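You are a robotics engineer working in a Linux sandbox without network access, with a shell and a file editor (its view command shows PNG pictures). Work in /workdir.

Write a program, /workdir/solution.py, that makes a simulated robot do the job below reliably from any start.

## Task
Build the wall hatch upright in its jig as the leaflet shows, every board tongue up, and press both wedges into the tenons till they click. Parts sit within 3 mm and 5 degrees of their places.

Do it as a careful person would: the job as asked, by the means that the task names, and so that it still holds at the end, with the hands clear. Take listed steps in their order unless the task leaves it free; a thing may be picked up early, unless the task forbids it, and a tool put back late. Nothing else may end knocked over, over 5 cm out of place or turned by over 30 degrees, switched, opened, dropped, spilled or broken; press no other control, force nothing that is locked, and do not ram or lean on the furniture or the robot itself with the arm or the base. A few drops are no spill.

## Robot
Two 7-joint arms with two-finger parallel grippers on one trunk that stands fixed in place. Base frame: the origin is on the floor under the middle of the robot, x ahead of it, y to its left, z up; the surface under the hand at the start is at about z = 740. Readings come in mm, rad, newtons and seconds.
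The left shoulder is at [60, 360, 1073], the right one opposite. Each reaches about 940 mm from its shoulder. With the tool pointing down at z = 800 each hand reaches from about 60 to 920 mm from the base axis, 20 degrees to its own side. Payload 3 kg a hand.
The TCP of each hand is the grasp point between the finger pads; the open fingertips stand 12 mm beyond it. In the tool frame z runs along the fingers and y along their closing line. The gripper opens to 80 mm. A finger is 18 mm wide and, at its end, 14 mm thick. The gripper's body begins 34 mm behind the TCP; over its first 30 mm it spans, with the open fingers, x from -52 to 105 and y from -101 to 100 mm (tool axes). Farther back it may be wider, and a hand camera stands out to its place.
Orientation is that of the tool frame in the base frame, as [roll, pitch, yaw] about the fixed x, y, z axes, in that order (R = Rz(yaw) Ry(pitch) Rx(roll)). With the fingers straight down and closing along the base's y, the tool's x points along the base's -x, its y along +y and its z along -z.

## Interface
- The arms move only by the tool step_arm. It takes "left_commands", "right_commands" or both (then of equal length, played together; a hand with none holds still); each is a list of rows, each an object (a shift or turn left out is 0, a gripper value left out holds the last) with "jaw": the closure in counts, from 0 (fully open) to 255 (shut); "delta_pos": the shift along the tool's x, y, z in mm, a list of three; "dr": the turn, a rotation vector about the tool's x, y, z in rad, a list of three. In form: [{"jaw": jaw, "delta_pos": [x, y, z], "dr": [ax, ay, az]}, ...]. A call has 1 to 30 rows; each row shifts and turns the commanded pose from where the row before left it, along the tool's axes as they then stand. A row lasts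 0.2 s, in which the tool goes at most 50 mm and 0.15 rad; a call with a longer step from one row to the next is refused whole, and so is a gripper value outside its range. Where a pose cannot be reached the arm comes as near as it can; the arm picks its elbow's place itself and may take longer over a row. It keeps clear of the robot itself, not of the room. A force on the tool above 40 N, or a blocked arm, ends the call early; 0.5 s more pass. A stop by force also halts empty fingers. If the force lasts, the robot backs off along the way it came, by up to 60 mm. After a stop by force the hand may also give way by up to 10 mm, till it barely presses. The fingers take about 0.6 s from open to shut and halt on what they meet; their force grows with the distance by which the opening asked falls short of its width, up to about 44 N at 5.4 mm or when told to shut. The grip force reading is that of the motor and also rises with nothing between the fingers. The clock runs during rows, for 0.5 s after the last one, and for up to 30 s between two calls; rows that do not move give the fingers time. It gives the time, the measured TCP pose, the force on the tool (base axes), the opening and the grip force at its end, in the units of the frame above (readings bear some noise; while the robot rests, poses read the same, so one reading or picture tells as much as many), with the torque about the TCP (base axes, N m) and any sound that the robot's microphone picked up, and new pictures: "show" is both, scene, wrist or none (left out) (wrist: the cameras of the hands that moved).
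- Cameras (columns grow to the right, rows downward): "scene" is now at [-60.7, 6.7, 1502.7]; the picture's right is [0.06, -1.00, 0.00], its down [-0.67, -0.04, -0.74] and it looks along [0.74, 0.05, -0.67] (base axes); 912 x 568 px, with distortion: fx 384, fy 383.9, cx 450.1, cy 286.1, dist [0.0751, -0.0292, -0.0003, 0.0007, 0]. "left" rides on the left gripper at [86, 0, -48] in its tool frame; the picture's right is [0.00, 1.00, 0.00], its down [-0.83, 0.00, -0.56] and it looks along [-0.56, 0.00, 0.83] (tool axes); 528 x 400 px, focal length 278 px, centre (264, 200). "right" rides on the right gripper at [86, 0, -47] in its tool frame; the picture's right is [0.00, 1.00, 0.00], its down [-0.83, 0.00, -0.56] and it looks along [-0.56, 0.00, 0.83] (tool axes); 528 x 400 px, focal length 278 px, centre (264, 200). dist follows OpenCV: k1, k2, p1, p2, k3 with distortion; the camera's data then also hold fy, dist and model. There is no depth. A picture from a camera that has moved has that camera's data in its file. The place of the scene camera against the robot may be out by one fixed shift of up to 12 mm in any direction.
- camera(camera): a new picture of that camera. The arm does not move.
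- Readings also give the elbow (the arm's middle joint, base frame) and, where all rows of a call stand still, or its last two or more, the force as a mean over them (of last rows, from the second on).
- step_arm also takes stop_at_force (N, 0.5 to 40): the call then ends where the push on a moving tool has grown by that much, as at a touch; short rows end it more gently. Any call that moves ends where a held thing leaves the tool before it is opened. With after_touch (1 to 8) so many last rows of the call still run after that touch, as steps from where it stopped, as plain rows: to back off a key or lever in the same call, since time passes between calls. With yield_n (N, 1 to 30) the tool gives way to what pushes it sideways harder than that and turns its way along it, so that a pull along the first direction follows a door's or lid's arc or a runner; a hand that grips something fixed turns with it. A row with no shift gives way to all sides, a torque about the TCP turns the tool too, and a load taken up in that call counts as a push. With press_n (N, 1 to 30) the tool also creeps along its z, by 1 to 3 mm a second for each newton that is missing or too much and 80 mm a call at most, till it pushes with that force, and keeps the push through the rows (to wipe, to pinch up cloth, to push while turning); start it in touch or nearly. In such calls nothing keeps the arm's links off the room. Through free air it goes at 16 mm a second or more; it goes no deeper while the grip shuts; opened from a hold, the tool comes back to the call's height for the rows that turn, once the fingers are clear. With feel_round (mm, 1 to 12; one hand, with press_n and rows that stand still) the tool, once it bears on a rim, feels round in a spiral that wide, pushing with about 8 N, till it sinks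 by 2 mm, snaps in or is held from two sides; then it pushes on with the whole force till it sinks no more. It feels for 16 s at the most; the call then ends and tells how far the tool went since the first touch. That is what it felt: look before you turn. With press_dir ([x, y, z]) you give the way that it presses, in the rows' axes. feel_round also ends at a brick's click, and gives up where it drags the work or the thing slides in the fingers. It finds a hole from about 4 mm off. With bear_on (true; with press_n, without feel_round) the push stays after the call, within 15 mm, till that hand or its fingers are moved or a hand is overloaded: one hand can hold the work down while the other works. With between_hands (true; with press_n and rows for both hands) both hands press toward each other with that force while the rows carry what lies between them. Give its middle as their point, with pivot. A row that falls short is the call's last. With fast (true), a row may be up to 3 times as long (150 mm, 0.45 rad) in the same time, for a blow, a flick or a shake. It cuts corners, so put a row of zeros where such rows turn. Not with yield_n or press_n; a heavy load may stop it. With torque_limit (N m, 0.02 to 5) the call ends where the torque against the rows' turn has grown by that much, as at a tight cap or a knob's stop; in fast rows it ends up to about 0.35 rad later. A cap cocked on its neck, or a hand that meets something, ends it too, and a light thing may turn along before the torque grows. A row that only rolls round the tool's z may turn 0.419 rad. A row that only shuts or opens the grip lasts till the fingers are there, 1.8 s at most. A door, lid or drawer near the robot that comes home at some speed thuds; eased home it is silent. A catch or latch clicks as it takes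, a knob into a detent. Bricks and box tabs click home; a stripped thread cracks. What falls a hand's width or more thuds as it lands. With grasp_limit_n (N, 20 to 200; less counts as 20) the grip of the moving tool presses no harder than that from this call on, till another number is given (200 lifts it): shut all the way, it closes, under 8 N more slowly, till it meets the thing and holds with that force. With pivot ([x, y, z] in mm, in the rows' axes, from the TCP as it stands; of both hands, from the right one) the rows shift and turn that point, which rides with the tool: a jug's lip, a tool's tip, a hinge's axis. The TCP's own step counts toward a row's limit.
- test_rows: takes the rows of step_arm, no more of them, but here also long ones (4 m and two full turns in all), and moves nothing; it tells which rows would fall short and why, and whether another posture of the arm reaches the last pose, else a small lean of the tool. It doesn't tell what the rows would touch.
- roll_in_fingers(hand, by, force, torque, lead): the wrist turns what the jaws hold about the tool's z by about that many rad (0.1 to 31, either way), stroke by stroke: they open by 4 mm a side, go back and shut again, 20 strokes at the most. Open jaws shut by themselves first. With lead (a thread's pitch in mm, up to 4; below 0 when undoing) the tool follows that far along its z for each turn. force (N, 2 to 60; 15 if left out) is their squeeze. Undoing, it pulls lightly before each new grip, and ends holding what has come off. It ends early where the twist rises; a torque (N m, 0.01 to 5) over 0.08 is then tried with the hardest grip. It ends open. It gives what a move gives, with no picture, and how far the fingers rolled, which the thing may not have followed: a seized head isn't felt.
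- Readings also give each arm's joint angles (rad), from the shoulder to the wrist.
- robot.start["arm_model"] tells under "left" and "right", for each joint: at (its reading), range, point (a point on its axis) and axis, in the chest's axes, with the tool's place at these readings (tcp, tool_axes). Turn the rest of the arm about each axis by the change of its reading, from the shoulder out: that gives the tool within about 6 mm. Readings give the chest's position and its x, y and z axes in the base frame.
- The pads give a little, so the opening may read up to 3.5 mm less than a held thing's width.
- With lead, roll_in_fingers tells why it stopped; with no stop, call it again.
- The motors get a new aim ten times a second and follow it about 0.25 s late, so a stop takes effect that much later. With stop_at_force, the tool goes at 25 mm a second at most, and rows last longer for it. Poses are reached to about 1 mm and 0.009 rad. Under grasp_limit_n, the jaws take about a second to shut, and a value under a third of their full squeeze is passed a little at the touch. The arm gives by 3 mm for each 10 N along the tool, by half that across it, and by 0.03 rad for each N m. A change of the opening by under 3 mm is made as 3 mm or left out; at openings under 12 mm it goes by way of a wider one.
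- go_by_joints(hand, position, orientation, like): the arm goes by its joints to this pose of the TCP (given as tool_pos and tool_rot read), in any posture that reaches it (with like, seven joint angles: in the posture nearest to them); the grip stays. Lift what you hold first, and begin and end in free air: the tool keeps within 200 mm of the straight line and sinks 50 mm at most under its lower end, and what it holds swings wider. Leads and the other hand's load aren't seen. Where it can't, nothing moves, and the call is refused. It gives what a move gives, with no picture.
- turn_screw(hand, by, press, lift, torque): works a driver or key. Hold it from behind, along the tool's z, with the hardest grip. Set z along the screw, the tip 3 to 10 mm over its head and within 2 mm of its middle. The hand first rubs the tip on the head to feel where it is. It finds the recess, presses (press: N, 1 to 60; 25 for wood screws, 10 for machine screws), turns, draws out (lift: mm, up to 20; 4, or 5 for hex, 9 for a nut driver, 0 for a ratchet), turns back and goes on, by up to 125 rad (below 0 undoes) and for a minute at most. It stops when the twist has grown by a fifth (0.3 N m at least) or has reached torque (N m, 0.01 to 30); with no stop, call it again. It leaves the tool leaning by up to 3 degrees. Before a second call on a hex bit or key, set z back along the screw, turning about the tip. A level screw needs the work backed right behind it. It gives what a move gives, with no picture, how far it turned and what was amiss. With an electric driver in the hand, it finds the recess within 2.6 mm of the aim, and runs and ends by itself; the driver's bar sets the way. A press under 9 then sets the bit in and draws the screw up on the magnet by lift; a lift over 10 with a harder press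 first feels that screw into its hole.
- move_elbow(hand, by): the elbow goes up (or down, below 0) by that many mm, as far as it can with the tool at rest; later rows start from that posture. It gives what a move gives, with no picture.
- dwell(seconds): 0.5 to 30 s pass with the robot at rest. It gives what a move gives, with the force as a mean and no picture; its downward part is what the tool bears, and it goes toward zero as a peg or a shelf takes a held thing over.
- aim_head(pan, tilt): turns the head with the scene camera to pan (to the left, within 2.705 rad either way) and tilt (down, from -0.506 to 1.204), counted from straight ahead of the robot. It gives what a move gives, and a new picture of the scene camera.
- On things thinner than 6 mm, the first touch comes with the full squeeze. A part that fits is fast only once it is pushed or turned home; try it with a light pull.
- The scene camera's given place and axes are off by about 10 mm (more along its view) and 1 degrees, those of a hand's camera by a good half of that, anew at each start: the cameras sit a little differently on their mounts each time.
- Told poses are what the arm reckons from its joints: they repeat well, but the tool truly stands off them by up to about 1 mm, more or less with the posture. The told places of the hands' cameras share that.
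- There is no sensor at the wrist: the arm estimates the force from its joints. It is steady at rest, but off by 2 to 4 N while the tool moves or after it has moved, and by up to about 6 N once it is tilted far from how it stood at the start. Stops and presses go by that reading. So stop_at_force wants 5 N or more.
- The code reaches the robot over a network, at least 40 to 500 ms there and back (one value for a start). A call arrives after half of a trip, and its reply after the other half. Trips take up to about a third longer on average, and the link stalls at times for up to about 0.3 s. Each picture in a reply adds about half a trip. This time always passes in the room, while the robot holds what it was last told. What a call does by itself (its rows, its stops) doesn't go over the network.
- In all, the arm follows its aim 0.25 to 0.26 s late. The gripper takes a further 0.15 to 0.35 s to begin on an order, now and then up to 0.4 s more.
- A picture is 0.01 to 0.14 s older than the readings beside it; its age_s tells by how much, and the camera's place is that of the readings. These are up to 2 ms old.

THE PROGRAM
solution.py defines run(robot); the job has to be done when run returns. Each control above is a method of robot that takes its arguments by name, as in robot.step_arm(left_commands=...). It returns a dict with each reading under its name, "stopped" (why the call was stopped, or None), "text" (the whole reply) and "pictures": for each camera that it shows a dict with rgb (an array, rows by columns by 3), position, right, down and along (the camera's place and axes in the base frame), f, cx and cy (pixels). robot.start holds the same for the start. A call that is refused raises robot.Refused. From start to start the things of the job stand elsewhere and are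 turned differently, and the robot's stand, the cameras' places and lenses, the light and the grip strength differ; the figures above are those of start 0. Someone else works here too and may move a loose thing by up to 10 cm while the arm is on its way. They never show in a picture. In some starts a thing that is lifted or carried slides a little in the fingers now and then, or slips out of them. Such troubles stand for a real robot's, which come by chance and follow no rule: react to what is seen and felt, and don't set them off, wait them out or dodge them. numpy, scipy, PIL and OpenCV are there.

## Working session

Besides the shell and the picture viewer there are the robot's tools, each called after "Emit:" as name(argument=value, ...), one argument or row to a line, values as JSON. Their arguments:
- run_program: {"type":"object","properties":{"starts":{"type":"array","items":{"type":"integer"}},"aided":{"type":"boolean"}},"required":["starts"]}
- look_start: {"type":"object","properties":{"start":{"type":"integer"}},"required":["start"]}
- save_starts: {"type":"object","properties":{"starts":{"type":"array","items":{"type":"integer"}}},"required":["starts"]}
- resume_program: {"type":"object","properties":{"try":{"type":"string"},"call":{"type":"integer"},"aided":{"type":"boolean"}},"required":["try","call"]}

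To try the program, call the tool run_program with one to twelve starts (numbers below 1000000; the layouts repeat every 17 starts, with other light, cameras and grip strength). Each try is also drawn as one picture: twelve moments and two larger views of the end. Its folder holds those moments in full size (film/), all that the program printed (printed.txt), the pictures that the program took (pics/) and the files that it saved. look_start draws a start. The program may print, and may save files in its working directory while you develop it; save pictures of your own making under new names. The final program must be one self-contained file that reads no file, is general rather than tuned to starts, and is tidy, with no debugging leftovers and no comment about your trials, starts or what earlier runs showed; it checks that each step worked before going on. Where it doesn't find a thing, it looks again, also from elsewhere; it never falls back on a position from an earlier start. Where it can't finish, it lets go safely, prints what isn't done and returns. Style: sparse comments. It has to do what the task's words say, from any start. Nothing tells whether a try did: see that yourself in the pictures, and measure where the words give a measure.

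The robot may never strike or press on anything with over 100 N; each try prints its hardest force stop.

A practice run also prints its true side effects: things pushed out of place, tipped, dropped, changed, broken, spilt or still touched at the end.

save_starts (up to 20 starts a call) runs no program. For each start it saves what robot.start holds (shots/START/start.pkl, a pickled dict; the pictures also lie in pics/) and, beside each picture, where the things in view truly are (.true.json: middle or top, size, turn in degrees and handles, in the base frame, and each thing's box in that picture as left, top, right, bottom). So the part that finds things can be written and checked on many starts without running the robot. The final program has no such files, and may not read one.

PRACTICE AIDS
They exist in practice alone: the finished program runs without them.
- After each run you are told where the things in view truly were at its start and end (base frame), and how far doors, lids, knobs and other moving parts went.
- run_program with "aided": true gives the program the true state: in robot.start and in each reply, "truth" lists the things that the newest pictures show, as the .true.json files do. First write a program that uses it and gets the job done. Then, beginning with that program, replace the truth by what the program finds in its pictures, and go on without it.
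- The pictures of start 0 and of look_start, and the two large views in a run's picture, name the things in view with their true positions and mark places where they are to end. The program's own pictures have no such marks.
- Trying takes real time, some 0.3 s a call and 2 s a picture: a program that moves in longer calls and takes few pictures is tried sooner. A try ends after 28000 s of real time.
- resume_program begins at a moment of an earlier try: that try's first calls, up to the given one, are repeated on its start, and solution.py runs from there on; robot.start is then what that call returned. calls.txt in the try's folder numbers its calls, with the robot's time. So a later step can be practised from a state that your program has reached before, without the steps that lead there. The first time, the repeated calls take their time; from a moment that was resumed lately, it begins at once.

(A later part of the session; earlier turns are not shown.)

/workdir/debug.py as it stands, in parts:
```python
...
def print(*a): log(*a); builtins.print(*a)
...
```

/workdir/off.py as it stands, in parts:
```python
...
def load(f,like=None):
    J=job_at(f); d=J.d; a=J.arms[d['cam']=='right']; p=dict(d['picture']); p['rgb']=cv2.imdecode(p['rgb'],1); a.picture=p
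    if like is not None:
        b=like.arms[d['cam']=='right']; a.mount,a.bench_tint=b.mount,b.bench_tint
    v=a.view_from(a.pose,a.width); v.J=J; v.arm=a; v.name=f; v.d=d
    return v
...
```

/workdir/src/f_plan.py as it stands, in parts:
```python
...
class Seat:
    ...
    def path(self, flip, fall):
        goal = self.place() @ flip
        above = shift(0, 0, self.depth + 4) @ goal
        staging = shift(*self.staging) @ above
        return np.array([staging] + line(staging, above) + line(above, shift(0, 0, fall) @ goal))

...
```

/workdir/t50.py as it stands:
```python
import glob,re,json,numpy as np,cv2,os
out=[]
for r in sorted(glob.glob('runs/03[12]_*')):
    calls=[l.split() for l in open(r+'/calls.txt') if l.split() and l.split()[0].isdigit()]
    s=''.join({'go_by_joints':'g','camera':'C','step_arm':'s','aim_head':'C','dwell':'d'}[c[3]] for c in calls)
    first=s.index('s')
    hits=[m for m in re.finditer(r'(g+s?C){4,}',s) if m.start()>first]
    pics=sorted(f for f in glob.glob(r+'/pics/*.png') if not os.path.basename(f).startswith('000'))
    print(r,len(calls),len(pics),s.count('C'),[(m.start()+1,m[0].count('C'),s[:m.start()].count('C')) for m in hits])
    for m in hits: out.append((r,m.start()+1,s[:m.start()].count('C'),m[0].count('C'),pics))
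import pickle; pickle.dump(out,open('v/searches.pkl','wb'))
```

Emit:
run_program(
  starts=[7017,7018,7019,7020,7021,7022,7023,7024],
)

```text
start 7017: the program ran to its end; ended at 1088 s after 540 calls; force stops 0; side effects: none; picture: runs/045_start7017/film.png
truly, at the start (base frame, mm): tongued rail middle [765.0, 216.0, 760.0], turned 2.0 degrees; grooved rail middle [736.0, 433.0, 757.0], turned -6.0 degrees; grooved stile middle [785.0, 280.0, 753.0], turned -91.0 degrees; grooved stile middle [765.0, 346.0, 753.0], turned -92.0 degrees; pale hatch board middle [645.0, -305.0, 769.0], turned -90.0 degrees; pale hatch board middle [695.0, -305.0, 769.0], turned -90.0 degrees; pale hatch board middle [795.0, -305.0, 769.0], turned -90.0 degrees; pale hatch board middle [845.0, -305.0, 769.0], turned -90.0 degrees; slotted hatch board middle [745.0, -305.0, 769.0], turned -90.0 degrees; pale hatch board middle [895.0, -305.0, 769.0], turned -90.0 degrees; tenon wedge middle [660.0, 25.0, 765.0], turned -90.0 degrees; tenon wedge middle [660.0, -25.0, 765.0], turned -90.0 degrees
truly, at the end (base frame, mm): tongued rail middle [785.0, 0.0, 772.0], turned -90.0 degrees; grooved rail middle [785.0, 0.0, 1020.0], turned 90.0 degrees; grooved stile middle [785.0, -112.0, 897.0], turned 90.0 degrees; grooved stile middle [785.0, 112.0, 897.0], turned -90.0 degrees; pale hatch board middle [785.0, 0.0, 843.0], turned 90.0 degrees; pale hatch board middle [785.0, 1.0, 807.0], turned 90.0 degrees; pale hatch board middle [785.0, 0.0, 879.0], turned 90.0 degrees; pale hatch board middle [785.0, 0.0, 915.0], turned -90.0 degrees; slotted hatch board middle [785.0, 0.0, 951.0], turned 90.0 degrees; pale hatch board middle [785.0, 0.0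, 987.0], turned -90.0 degrees; tenon wedge middle [785.0, 116.0, 1036.0], turned -89.0 degrees; tenon wedge middle [785.0, -116.0, 1036.0], turned -89.0 degrees
The hatch is built and both wedges have clicked.

start 7018: the program ran to its end; ended at 1015 s after 524 calls; force stops 0; side effects: none; picture: runs/045_start7018/film.png
truly, at the start (base frame, mm): tongued rail middle [762.0, 212.0, 760.0], turned -6.0 degrees; grooved rail middle [726.0, 425.0, 757.0], turned -1.0 degrees; grooved stile middle [766.0, 284.0, 753.0], turned -88.0 degrees; grooved stile middle [814.0, 367.0, 753.0], turned -90.0 degrees; pale hatch board middle [645.0, -305.0, 769.0], turned -90.0 degrees; pale hatch board middle [695.0, -305.0, 769.0], turned -90.0 degrees; pale hatch board middle [795.0, -305.0, 769.0], turned -90.0 degrees; pale hatch board middle [845.0, -305.0, 769.0], turned -90.0 degrees; slotted hatch board middle [745.0, -305.0, 769.0], turned -90.0 degrees; pale hatch board middle [895.0, -305.0, 769.0], turned -90.0 degrees; tenon wedge middle [660.0, 25.0, 765.0], turned -90.0 degrees; tenon wedge middle [660.0, -25.0, 765.0], turned -90.0 degrees
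truly, at the end (base frame, mm): tongued rail middle [785.0, 0.0, 772.0], turned -90.0 degrees; grooved rail middle [785.0, 0.0, 1020.0], turned 90.0 degrees; grooved stile middle [785.0, 112.0, 897.0], turned -90.0 degrees; grooved stile middle [785.0, -112.0, 896.0], turned 90.0 degrees; pale hatch board middle [785.0, -1.0, 843.0], turned 90.0 degrees; pale hatch board middle [785.0, 0.0, 807.0], turned 90.0 degrees; pale hatch board middle [785.0, -1.0, 879.0], turned 90.0 degrees; pale hatch board middle [785.0, 0.0, 915.0], turned -90.0 degrees; slotted hatch board middle [785.0, 0.0, 951.0], turned 90.0 degrees; pale hatch board middle [785.0, -1.0, 987.0], turned -90.0 degrees; tenon wedge middle [785.0, 116.0, 1036.0], turned -90.0 degrees; tenon wedge middle [785.0, -116.0, 1036.0], turned 89.0 degrees
The hatch is built and both wedges have clicked.

start 7019: the program ran to its end; ended at 1231 s after 567 calls; force stops 0; side effects: none; picture: runs/045_start7019/film.png
truly, at the start (base frame, mm): tongued rail middle [742.0, 217.0, 760.0], turned 3.0 degrees; grooved rail middle [751.0, 427.0, 757.0], turned 15.0 degrees; grooved stile middle [764.0, 282.0, 753.0], turned -90.0 degrees; grooved stile middle [764.0, 345.0, 753.0], turned -90.0 degrees; pale hatch board middle [645.0, -305.0, 769.0], turned -90.0 degrees; pale hatch board middle [695.0, -305.0, 769.0], turned -90.0 degrees; pale hatch board middle [795.0, -305.0, 769.0], turned -90.0 degrees; pale hatch board middle [845.0, -305.0, 769.0], turned -90.0 degrees; slotted hatch board middle [745.0, -305.0, 769.0], turned -90.0 degrees; pale hatch board middle [895.0, -305.0, 769.0], turned -90.0 degrees; tenon wedge middle [660.0, 25.0, 765.0], turned -90.0 degrees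; tenon wedge middle [660.0, -25.0, 765.0], turned -90.0 degrees
truly, at the end (base frame, mm): tongued rail middle [785.0, -1.0, 772.0], turned -90.0 degrees; grooved rail middle [785.0, -1.0, 1020.0], turned -90.0 degrees; grooved stile middle [786.0, -113.0, 897.0], turned 90.0 degrees; grooved stile middle [785.0, 111.0, 897.0], turned -90.0 degrees; pale hatch board middle [785.0, 0.0, 843.0], turned 90.0 degrees; pale hatch board middle [785.0, -1.0, 807.0], turned 90.0 degrees; pale hatch board middle [785.0, -1.0, 879.0], turned 90.0 degrees; pale hatch board middle [786.0, -1.0, 915.0], turned -90.0 degrees; slotted hatch board middle [785.0, 0.0, 951.0], turned 90.0 degrees; pale hatch board middle [785.0, -1.0, 987.0], turned -90.0 degrees; tenon wedge middle [785.0, 115.0, 1036.0], turned -90.0 degrees; tenon wedge middle [785.0, -116.0, 1036.0], turned -91.0 degrees
The hatch is built and both wedges have clicked.

start 7020: the program ran to its end; ended at 1168 s after 583 calls; force stops 0; side effects: none; picture: runs/045_start7020/film.png
truly, at the start (base frame, mm): tongued rail middle [814.0, 228.0, 760.0], turned 0.0 degrees; grooved rail middle [773.0, 452.0, 757.0], turned 9.0 degrees; grooved stile middle [804.0, 286.0, 753.0], turned -88.0 degrees; grooved stile middle [797.0, 354.0, 753.0], turned -90.0 degrees; pale hatch board middle [645.0, -305.0, 769.0], turned -90.0 degrees; pale hatch board middle [695.0, -305.0, 769.0], turned -90.0 degrees; pale hatch board middle [795.0, -305.0, 769.0], turned -90.0 degrees; pale hatch board middle [845.0, -305.0, 769.0], turned -90.0 degrees; slotted hatch board middle [745.0, -305.0, 769.0], turned -90.0 degrees; pale hatch board middle [895.0, -305.0, 769.0], turned -90.0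 degrees; tenon wedge middle [660.0, 25.0, 765.0], turned -90.0 degrees; tenon wedge middle [660.0, -25.0, 765.0], turned -90.0 degrees
truly, at the end (base frame, mm): tongued rail middle [785.0, 0.0, 772.0], turned -90.0 degrees; grooved rail middle [785.0, 0.0, 1020.0], turned -90.0 degrees; grooved stile middle [785.0, -112.0, 896.0], turned 90.0 degrees; grooved stile middle [785.0, 112.0, 896.0], turned -90.0 degrees; pale hatch board middle [785.0, 0.0, 843.0], turned 90.0 degrees; pale hatch board middle [785.0, 0.0, 807.0], turned 90.0 degrees; pale hatch board middle [785.0, 0.0, 879.0], turned 90.0 degrees; pale hatch board middle [785.0, 0.0, 915.0], turned -90.0 degrees; slotted hatch board middle [785.0, 1.0, 951.0], turned 90.0 degrees; pale hatch board middle [785.0, 1.0, 987.0], turned -90.0 degrees; tenon wedge middle [785.0, 116.0, 1036.0], turned -90.0 degrees; tenon wedge middle [785.0, -116.0, 1036.0], turned -90.0 degrees
The hatch is built and both wedges have clicked.

start 7021: the program ran to its end; ended at 1188 s after 548 calls; force stops 0; side effects: none; picture: runs/045_start7021/film.png
truly, at the start (base frame, mm): tongued rail middle [807.0, 203.0, 760.0], turned -5.0 degrees; grooved rail middle [801.0, 440.0, 757.0], turned 8.0 degrees; grooved stile middle [786.0, 277.0, 753.0], turned -89.0 degrees; grooved stile middle [835.0, 350.0, 753.0], turned -91.0 degrees; pale hatch board middle [645.0, -305.0, 769.0], turned -90.0 degrees; pale hatch board middle [695.0, -305.0, 769.0], turned -90.0 degrees; pale hatch board middle [795.0, -305.0, 769.0], turned -90.0 degrees; pale hatch board middle [845.0, -305.0, 769.0], turned -90.0 degrees; slotted hatch board middle [745.0, -305.0, 769.0], turned -90.0 degrees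; pale hatch board middle [895.0, -305.0, 769.0], turned -90.0 degrees; tenon wedge middle [660.0, 25.0, 765.0], turned -90.0 degrees; tenon wedge middle [660.0, -25.0, 765.0], turned -90.0 degrees
truly, at the end (base frame, mm): tongued rail middle [785.0, 0.0, 772.0], turned -90.0 degrees; grooved rail middle [785.0, 0.0, 1020.0], turned -90.0 degrees; grooved stile middle [785.0, 111.0, 896.0], turned -90.0 degrees; grooved stile middle [785.0, -112.0, 896.0], turned 90.0 degrees; pale hatch board middle [785.0, -1.0, 843.0], turned 90.0 degrees; pale hatch board middle [785.0, 0.0, 807.0], turned 90.0 degrees; pale hatch board middle [785.0, -1.0, 879.0], turned 90.0 degrees; pale hatch board middle [785.0, 0.0, 915.0], turned -90.0 degrees; slotted hatch board middle [785.0, -1.0, 951.0], turned 90.0 degrees; pale hatch board middle [785.0, 0.0, 987.0], turned -90.0 degrees; tenon wedge middle [785.0, 115.0, 1036.0], turned -91.0 degrees; tenon wedge middle [785.0, -116.0, 1036.0], turned -90.0 degrees
The hatch is built and both wedges have clicked.

start 7022: the program ran to its end; ended at 1092 s after 548 calls; force stops 0; side effects: none; picture: runs/045_start7022/film.png
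truly, at the start (base frame, mm): tongued rail middle [824.0, 213.0, 760.0], turned -3.0 degrees; grooved rail middle [827.0, 440.0, 757.0], turned -16.0 degrees; grooved stile middle [752.0, 277.0, 753.0], turned -90.0 degrees; grooved stile middle [781.0, 338.0, 753.0], turned -86.0 degrees; pale hatch board middle [645.0, -305.0, 769.0], turned -90.0 degrees; pale hatch board middle [695.0, -305.0, 769.0], turned -90.0 degrees; pale hatch board middle [795.0, -305.0, 769.0], turned -90.0 degrees; pale hatch board middle [845.0, -305.0, 769.0], turned -90.0 degrees; slotted hatch board middle [745.0, -305.0, 769.0], turned -90.0 degrees; pale hatch board middle [895.0, -305.0, 769.0], turned -90.0 degrees; tenon wedge middle [660.0, 25.0, 765.0], turned -90.0 degrees; tenon wedge middle [660.0, -25.0, 765.0], turned -90.0 degrees
truly, at the end (base frame, mm): tongued rail middle [785.0, -1.0, 772.0], turned -90.0 degrees; grooved rail middle [785.0, -1.0, 1020.0], turned -90.0 degrees; grooved stile middle [785.0, -113.0, 896.0], turned 90.0 degrees; grooved stile middle [785.0, 111.0, 896.0], turned -90.0 degrees; pale hatch board middle [785.0, 0.0, 843.0], turned 90.0 degrees; pale hatch board middle [785.0, -1.0, 807.0], turned 90.0 degrees; pale hatch board middle [785.0, -1.0, 879.0], turned 90.0 degrees; pale hatch board middle [785.0, 0.0, 915.0], turned -90.0 degrees; slotted hatch board middle [785.0, 0.0, 951.0], turned 90.0 degrees; pale hatch board middle [785.0, -1.0, 987.0], turned -90.0 degrees; tenon wedge middle [785.0, 115.0, 1036.0], turned -90.0 degrees; tenon wedge middle [785.0, -117.0, 1036.0], turned -90.0 degrees
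The hatch is built and both wedges have clicked.

start 7023: the program ran to its end; ended at 1456 s after 613 calls; force stops 0; side effects: none; picture: runs/045_start7023/film.png
truly, at the start (base frame, mm): tongued rail middle [792.0, 209.0, 760.0], turned -3.0 degrees; grooved rail middle [811.0, 454.0, 757.0], turned 14.0 degrees; grooved stile middle [785.0, 274.0, 753.0], turned -90.0 degrees; grooved stile middle [832.0, 360.0, 753.0], turned -85.0 degrees; pale hatch board middle [645.0, -305.0, 769.0], turned -90.0 degrees; pale hatch board middle [695.0, -305.0, 769.0], turned -90.0 degrees; pale hatch board middle [795.0, -305.0, 769.0], turned -90.0 degrees; pale hatch board middle [845.0, -305.0, 769.0], turned -90.0 degrees; slotted hatch board middle [745.0, -305.0, 769.0], turned -90.0 degrees; pale hatch board middle [895.0, -305.0, 769.0], turned -90.0 degrees; tenon wedge middle [660.0, 25.0, 765.0], turned -90.0 degrees; tenon wedge middle [660.0, -25.0, 765.0], turned -90.0 degrees
truly, at the end (base frame, mm): tongued rail middle [785.0, 0.0, 772.0], turned -90.0 degrees; grooved rail middle [785.0, 0.0, 1020.0], turned -90.0 degrees; grooved stile middle [785.0, 112.0, 897.0], turned -90.0 degrees; grooved stile middle [785.0, -112.0, 897.0], turned 90.0 degrees; pale hatch board middle [785.0, 0.0, 843.0], turned 90.0 degrees; pale hatch board middle [785.0, 1.0, 807.0], turned 90.0 degrees; pale hatch board middle [785.0, 0.0, 879.0], turned 90.0 degrees; pale hatch board middle [785.0, 1.0, 915.0], turned -90.0 degrees; slotted hatch board middle [785.0, 0.0, 951.0], turned -90.0 degrees; pale hatch board middle [785.0, -1.0, 987.0], turned -90.0 degrees; tenon wedge middle [785.0, 116.0, 1036.0], turned -90.0 degrees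; tenon wedge middle [785.0, -116.0, 1036.0], turned -89.0 degrees
The hatch is built and both wedges have clicked.

start 7024: the program ran to its end; ended at 989 s after 536 calls; force stops 0; side effects: none; picture: runs/045_start7024/film.png
truly, at the start (base frame, mm): tongued rail middle [734.0, 212.0, 760.0], turned -4.0 degrees; grooved rail middle [752.0, 451.0, 757.0], turned -10.0 degrees; grooved stile middle [771.0, 276.0, 753.0], turned -90.0 degrees; grooved stile middle [766.0, 363.0, 753.0], turned -92.0 degrees; pale hatch board middle [645.0, -305.0, 769.0], turned -90.0 degrees; pale hatch board middle [695.0, -305.0, 769.0], turned -90.0 degrees; pale hatch board middle [795.0, -305.0, 769.0], turned -90.0 degrees; pale hatch board middle [845.0, -305.0, 769.0], turned -90.0 degrees; slotted hatch board middle [745.0, -305.0, 769.0], turned -90.0 degrees; pale hatch board middle [895.0, -305.0, 769.0], turned -90.0 degrees; tenon wedge middle [660.0, 25.0, 765.0], turned -90.0 degrees; tenon wedge middle [660.0, -25.0, 765.0], turned -90.0 degrees
truly, at the end (base frame, mm): tongued rail middle [785.0, -1.0, 772.0], turned -90.0 degrees; grooved rail middle [785.0, 0.0, 1020.0], turned -90.0 degrees; grooved stile middle [785.0, -112.0, 896.0], turned 90.0 degrees; grooved stile middle [785.0, 111.0, 896.0], turned -90.0 degrees; pale hatch board middle [785.0, -1.0, 843.0], turned 90.0 degrees; pale hatch board middle [785.0, -1.0, 807.0], turned 90.0 degrees; pale hatch board middle [785.0, -1.0, 879.0], turned 90.0 degrees; pale hatch board middle [785.0, 0.0, 915.0], turned -90.0 degrees; slotted hatch board middle [785.0, 0.0, 951.0], turned 90.0 degrees; pale hatch board middle [785.0, 0.0, 987.0], turned -90.0 degrees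; tenon wedge middle [785.0, 115.0, 1036.0], turned -88.0 degrees; tenon wedge middle [785.0, -116.0, 1036.0], turned -90.0 degrees
The hatch is built and both wedges have clicked.
```

```bash
cd /workdir; cmp solution.py runs/045_start7024/solution.py && cmp solution.py runs/044_start7009/solution.py && echo same; sed -i "s#runs/03\[12\]_\*#runs/04[45]_*#" t50.py; python t50.py; python - <<'E'
import cv2,glob,numpy as np
ims=[]
for r in sorted(glob.glob('runs/04[45]_*')):
    im=cv2.imread(sorted(glob.glob(r+'/film/*.png'))[-1]); h,w=im.shape[:2]
    c=cv2.resize(im[int(h*.2):int(h*.62),int(w*.3):int(w*.7)],(440,290),interpolation=cv2.INTER_CUBIC); cv2.putText(c,r[-4:],(3,16),0,.6,(0,0,255),1,cv2.LINE_AA); ims.append(c)
cv2.imwrite('v/ends.png',np.vstack([np.hstack(ims[i:i+4]) for i in range(0,16,4)]))
E
grep -n "open(\|pickle\|truth\|time\.\|TODO\|debug" solution.py; grep -n "#" solution.py; wc -l solution.py
```

```text
same
runs/044_start7009 535 129 129 [(182, 5, 45), (201, 4, 51), (238, 4, 60), (317, 4, 80), (360, 4, 90), (405, 4, 99), (435, 4, 108)]
runs/044_start7010 603 141 141 [(179, 4, 46), (219, 4, 56), (258, 6, 66), (311, 4, 78), (357, 4, 88), (393, 5, 96), (474, 4, 114)]
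runs/044_start7011 630 153 153 [(174, 4, 46), (214, 6, 56), (241, 4, 63), (283, 4, 73), (341, 5, 88), (417, 4, 108), (462, 4, 117), (502, 4, 126)]
runs/044_start7012 523 122 122 [(165, 4, 43), (203, 4, 53), (246, 4, 63), (292, 4, 72), (337, 4, 82), (375, 4, 91)]
runs/044_start7013 623 144 144 [(181, 4, 45), (223, 4, 55), (267, 4, 65), (313, 4, 75), (361, 4, 85), (414, 4, 98), (453, 6, 107), (480, 5, 113)]
runs/044_start7014 539 121 121 [(181, 4, 47), (220, 4, 57), (263, 4, 67), (312, 4, 77), (352, 4, 87)]
runs/044_start7015 525 124 124 [(179, 4, 46), (222, 4, 56), (261, 4, 65), (300, 4, 74), (338, 4, 84), (383, 4, 93), (423, 4, 102)]
runs/044_start7016 565 129 129 [(174, 4, 45), (208, 5, 53), (229, 4, 59), (268, 4, 69), (313, 4, 79), (352, 4, 89)]
runs/045_start7017 537 121 121 [(186, 4, 47), (224, 4, 57), (320, 4, 77), (362, 4, 87), (442, 4, 105)]
runs/045_start7018 524 125 125 [(171, 4, 46), (209, 4, 56), (252, 4, 66), (300, 4, 76), (343, 4, 86), (378, 4, 95), (419, 4, 104)]
runs/045_start7019 566 133 133 [(66, 5, 20), (113, 4, 35), (198, 4, 52), (237, 4, 62), (317, 4, 82), (360, 4, 92), (449, 4, 111)]
runs/045_start7020 583 136 136 [(180, 4, 47), (221, 4, 57), (260, 4, 67), (310, 4, 77), (352, 4, 87), (397, 4, 96), (432, 4, 105)]
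runs/045_start7021 545 123 123 [(184, 6, 45), (231, 4, 56), (267, 4, 65), (309, 4, 75), (357, 4, 85)]
runs/045_start7022 546 132 132 [(184, 4, 47), (225, 4, 57), (264, 4, 67), (307, 4, 77), (352, 4, 87)]
runs/045_start7023 612 137 137 [(191, 4, 45), (227, 4, 54), (266, 4, 63), (312, 4, 73), (352, 6, 83), (437, 4, 102)]
runs/045_start7024 536 127 127 [(174, 4, 45), (214, 4, 54), (257, 4, 64), (303, 4, 74), (340, 4, 84), (383, 4, 93), (419, 4, 102)]
1224:        """Yields what each grip of each arm costs from there on, allowing one more handover each time."""
36:# ---------------------------------------------------------------- geometry
127:# ---------------------------------------------------------------- shapes
135:# Log ratios red / green and green / blue, less those of the bench top, with their tolerances.
342:# ---------------------------------------------------------------- arms
542:# ---------------------------------------------------------------- fitting shapes to pictures
792:# ---------------------------------------------------------------- finding things
1044:# ---------------------------------------------------------------- planning
1497:# ---------------------------------------------------------------- looking
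1781:# ---------------------------------------------------------------- the job
1943:                if self.clicked() and WEDGE in self.missing():  # the missing wedge was in this tenon
1992:        self.silent_wedges.append(seat.name)  # pulling it out again could lift the hatch
2092 solution.py
```

View /workdir/v/ends.png

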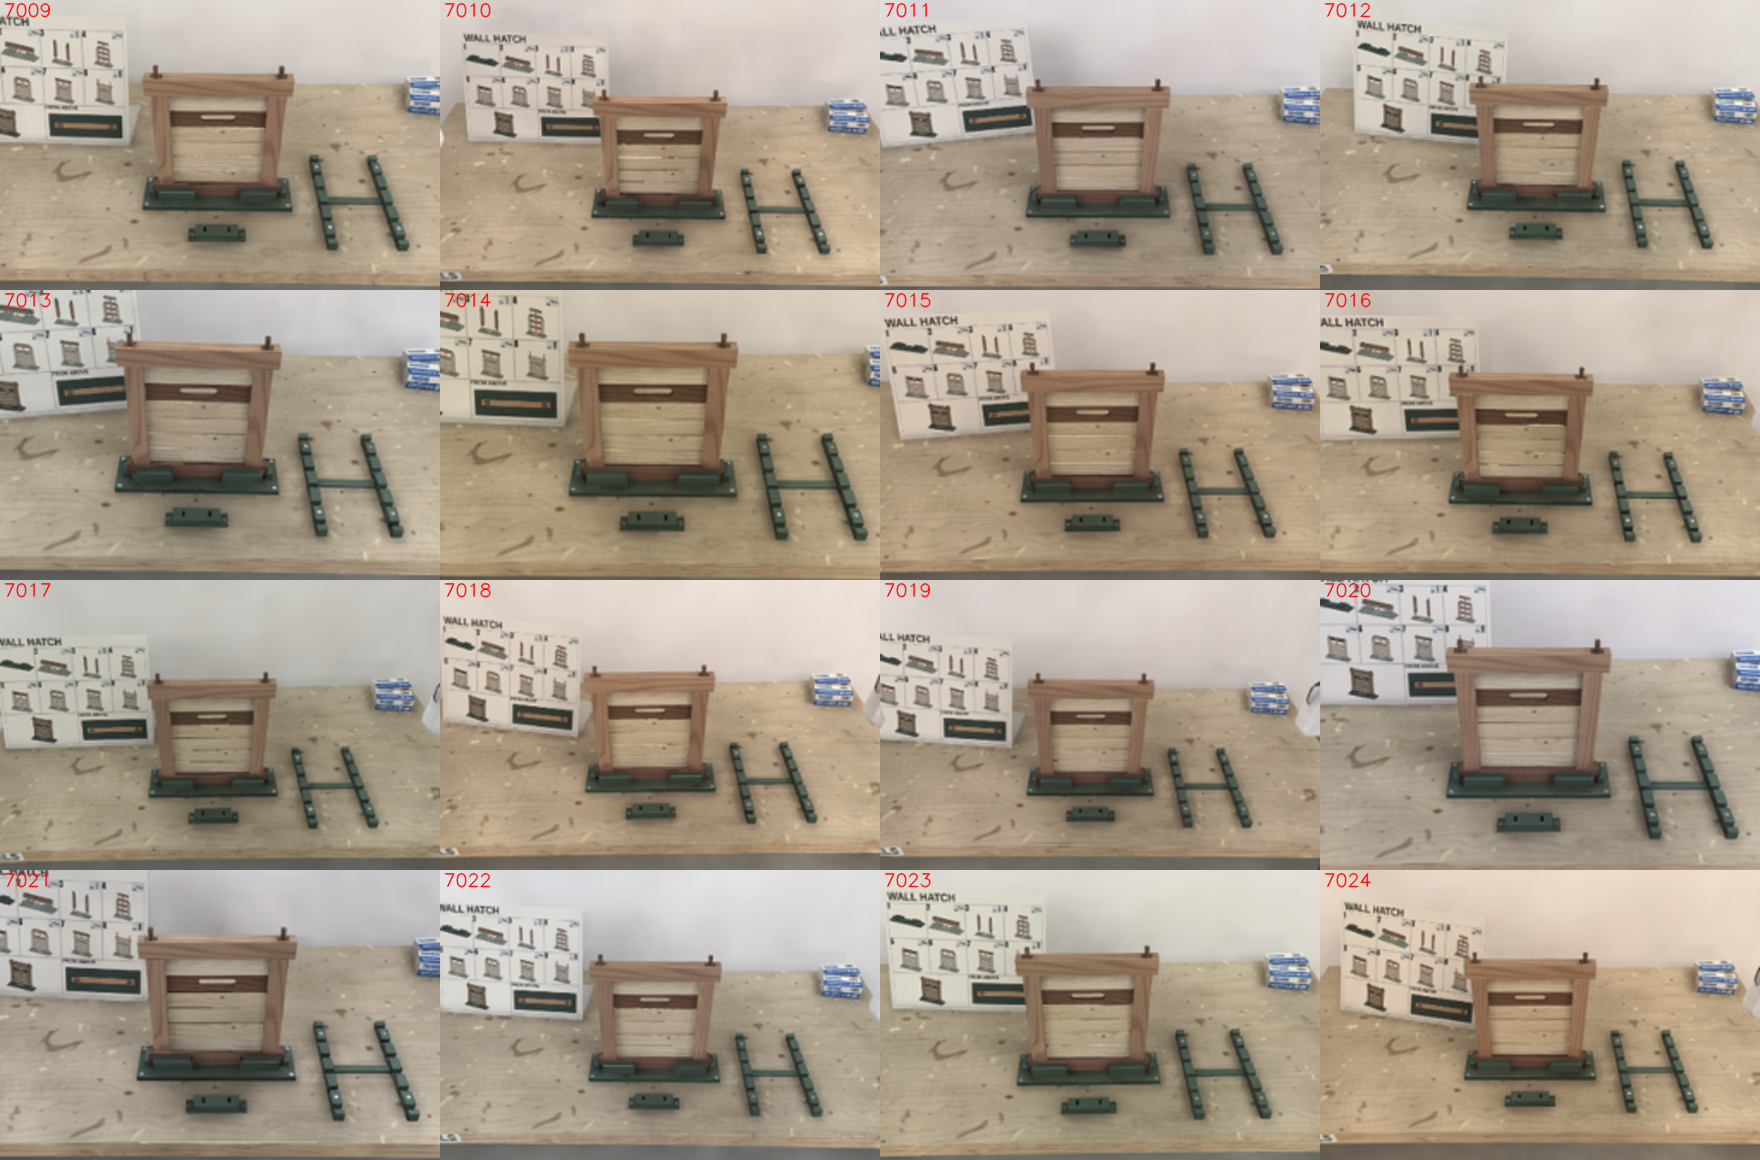

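```bash
cd /workdir; python - <<'E'
import pickle,cv2,numpy as np,os
S=[s for s in pickle.load(open('v/searches.pkl','rb')) if s[3]>4 or (s[0].endswith('7019') and s[1]==113)]
rows=[]
for r,c,i,n,pics in S:
    ims=[]
    for f in pics[i-2:i+4]:
        im=cv2.resize(cv2.imread(f),(316,240),interpolation=cv2.INTER_AREA); cv2.putText(im,r[-4:]+' '+os.path.basename(f)[:-4],(3,14),0,.5,(0,0,255),1,cv2.LINE_AA); ims.append(im)
    rows.append(np.hstack(ims))
cv2.imwrite('v/a.png',np.vstack(rows[:6])); cv2.imwrite('v/b.png',np.vstack(rows[6:])); print(len(rows))
E
grep -c dwell runs/04[45]_*/calls.txt
```

```text
12
runs/044_start7009/calls.txt:0
runs/044_start7010/calls.txt:0
runs/044_start7011/calls.txt:0
runs/044_start7012/calls.txt:0
runs/044_start7013/calls.txt:0
runs/044_start7014/calls.txt:0
runs/044_start7015/calls.txt:0
runs/044_start7016/calls.txt:0
runs/045_start7017/calls.txt:0
runs/045_start7018/calls.txt:0
runs/045_start7019/calls.txt:0
runs/045_start7020/calls.txt:0
runs/045_start7021/calls.txt:0
runs/045_start7022/calls.txt:0
runs/045_start7023/calls.txt:0
runs/045_start7024/calls.txt:0
```

View /workdir/v/a.png

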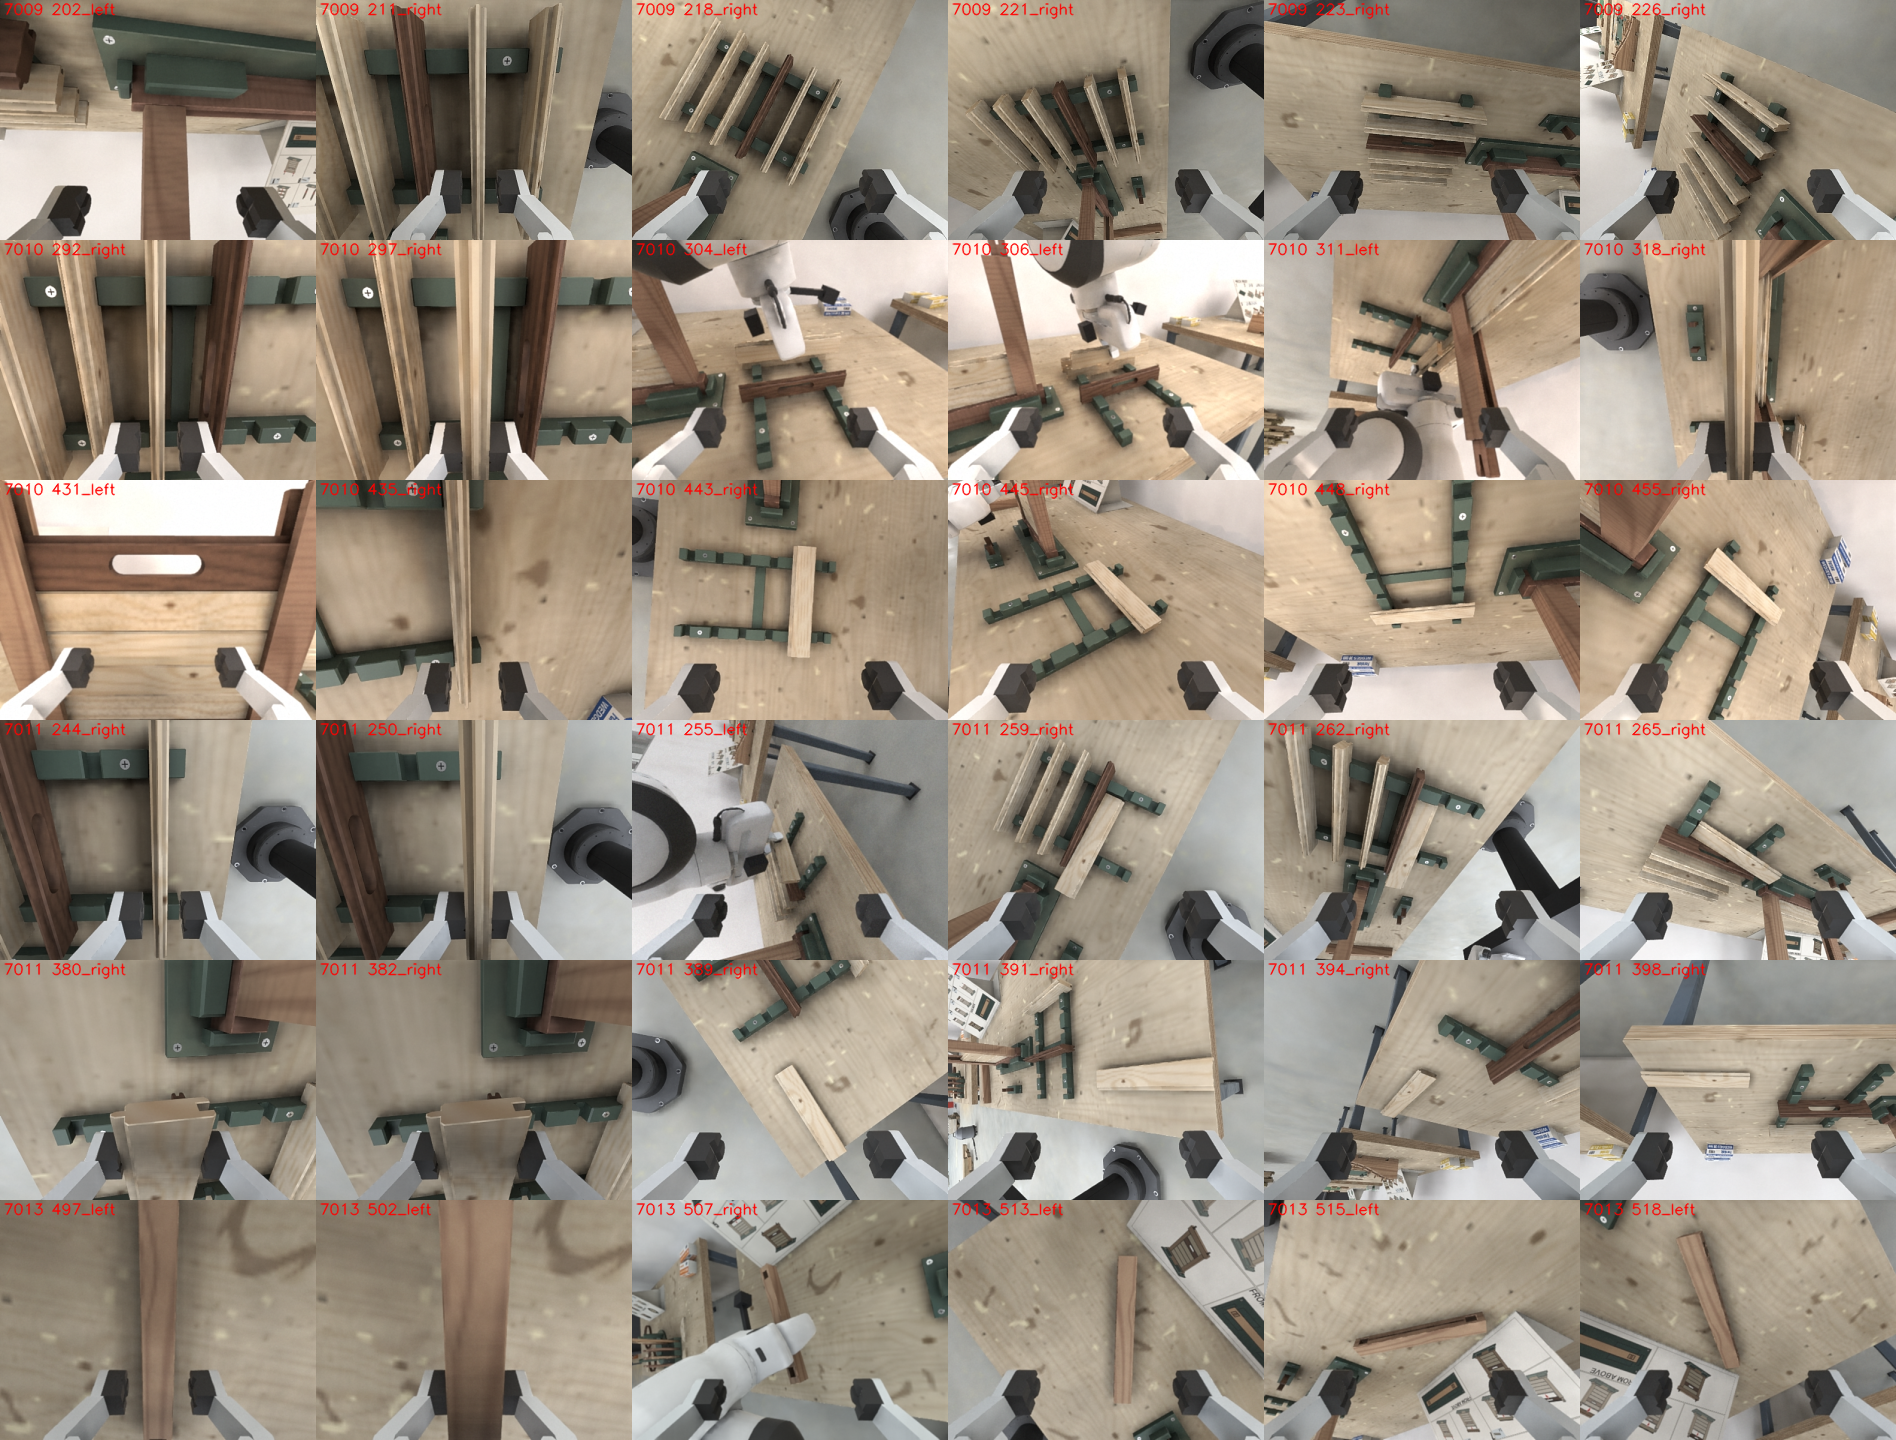

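View /workdir/v/b.png

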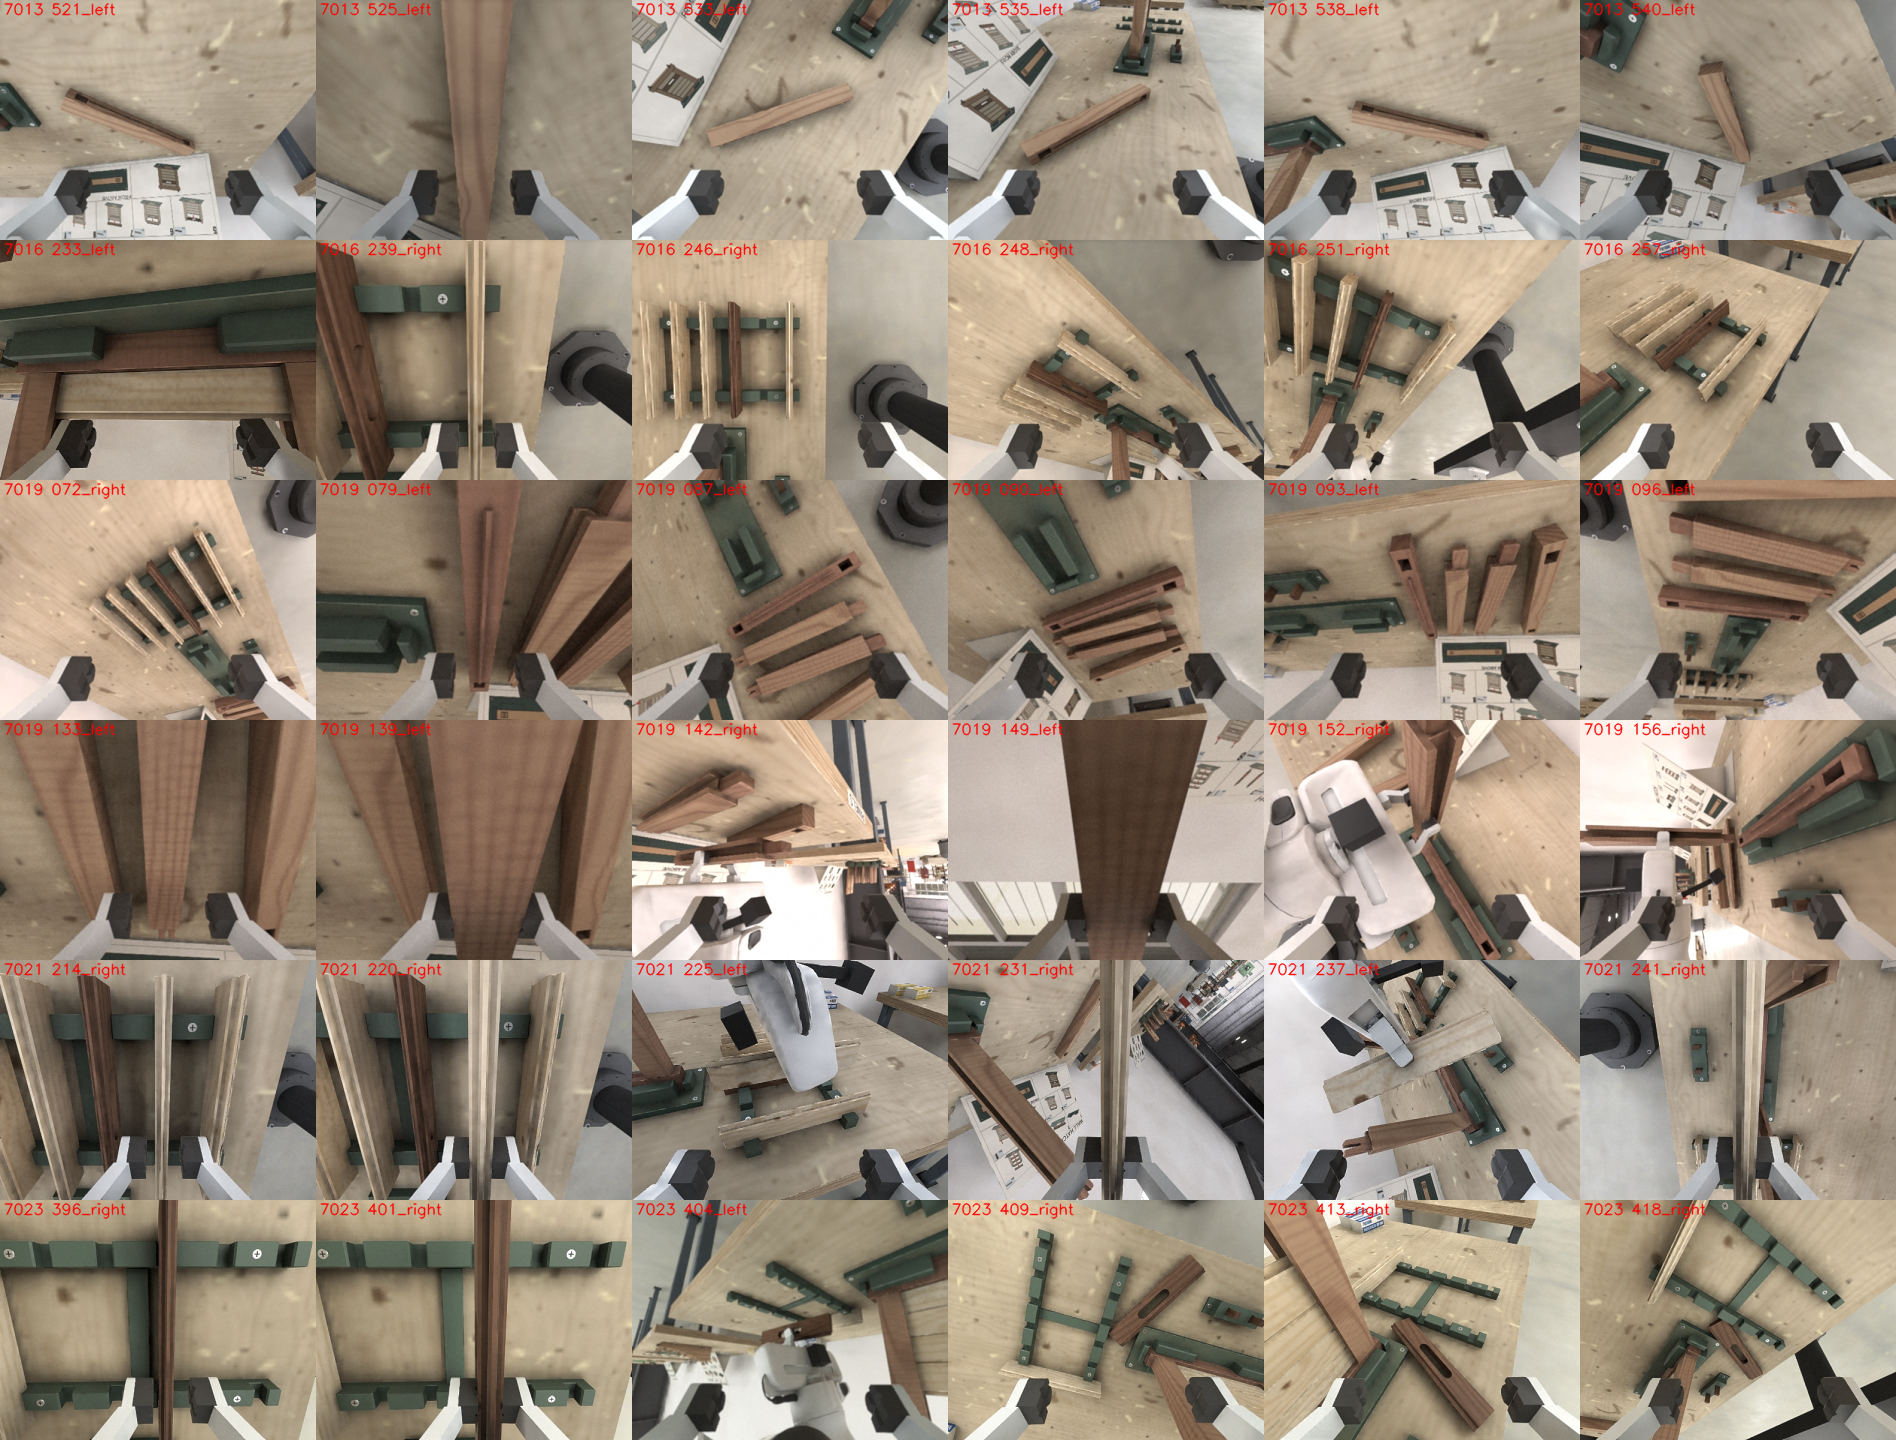

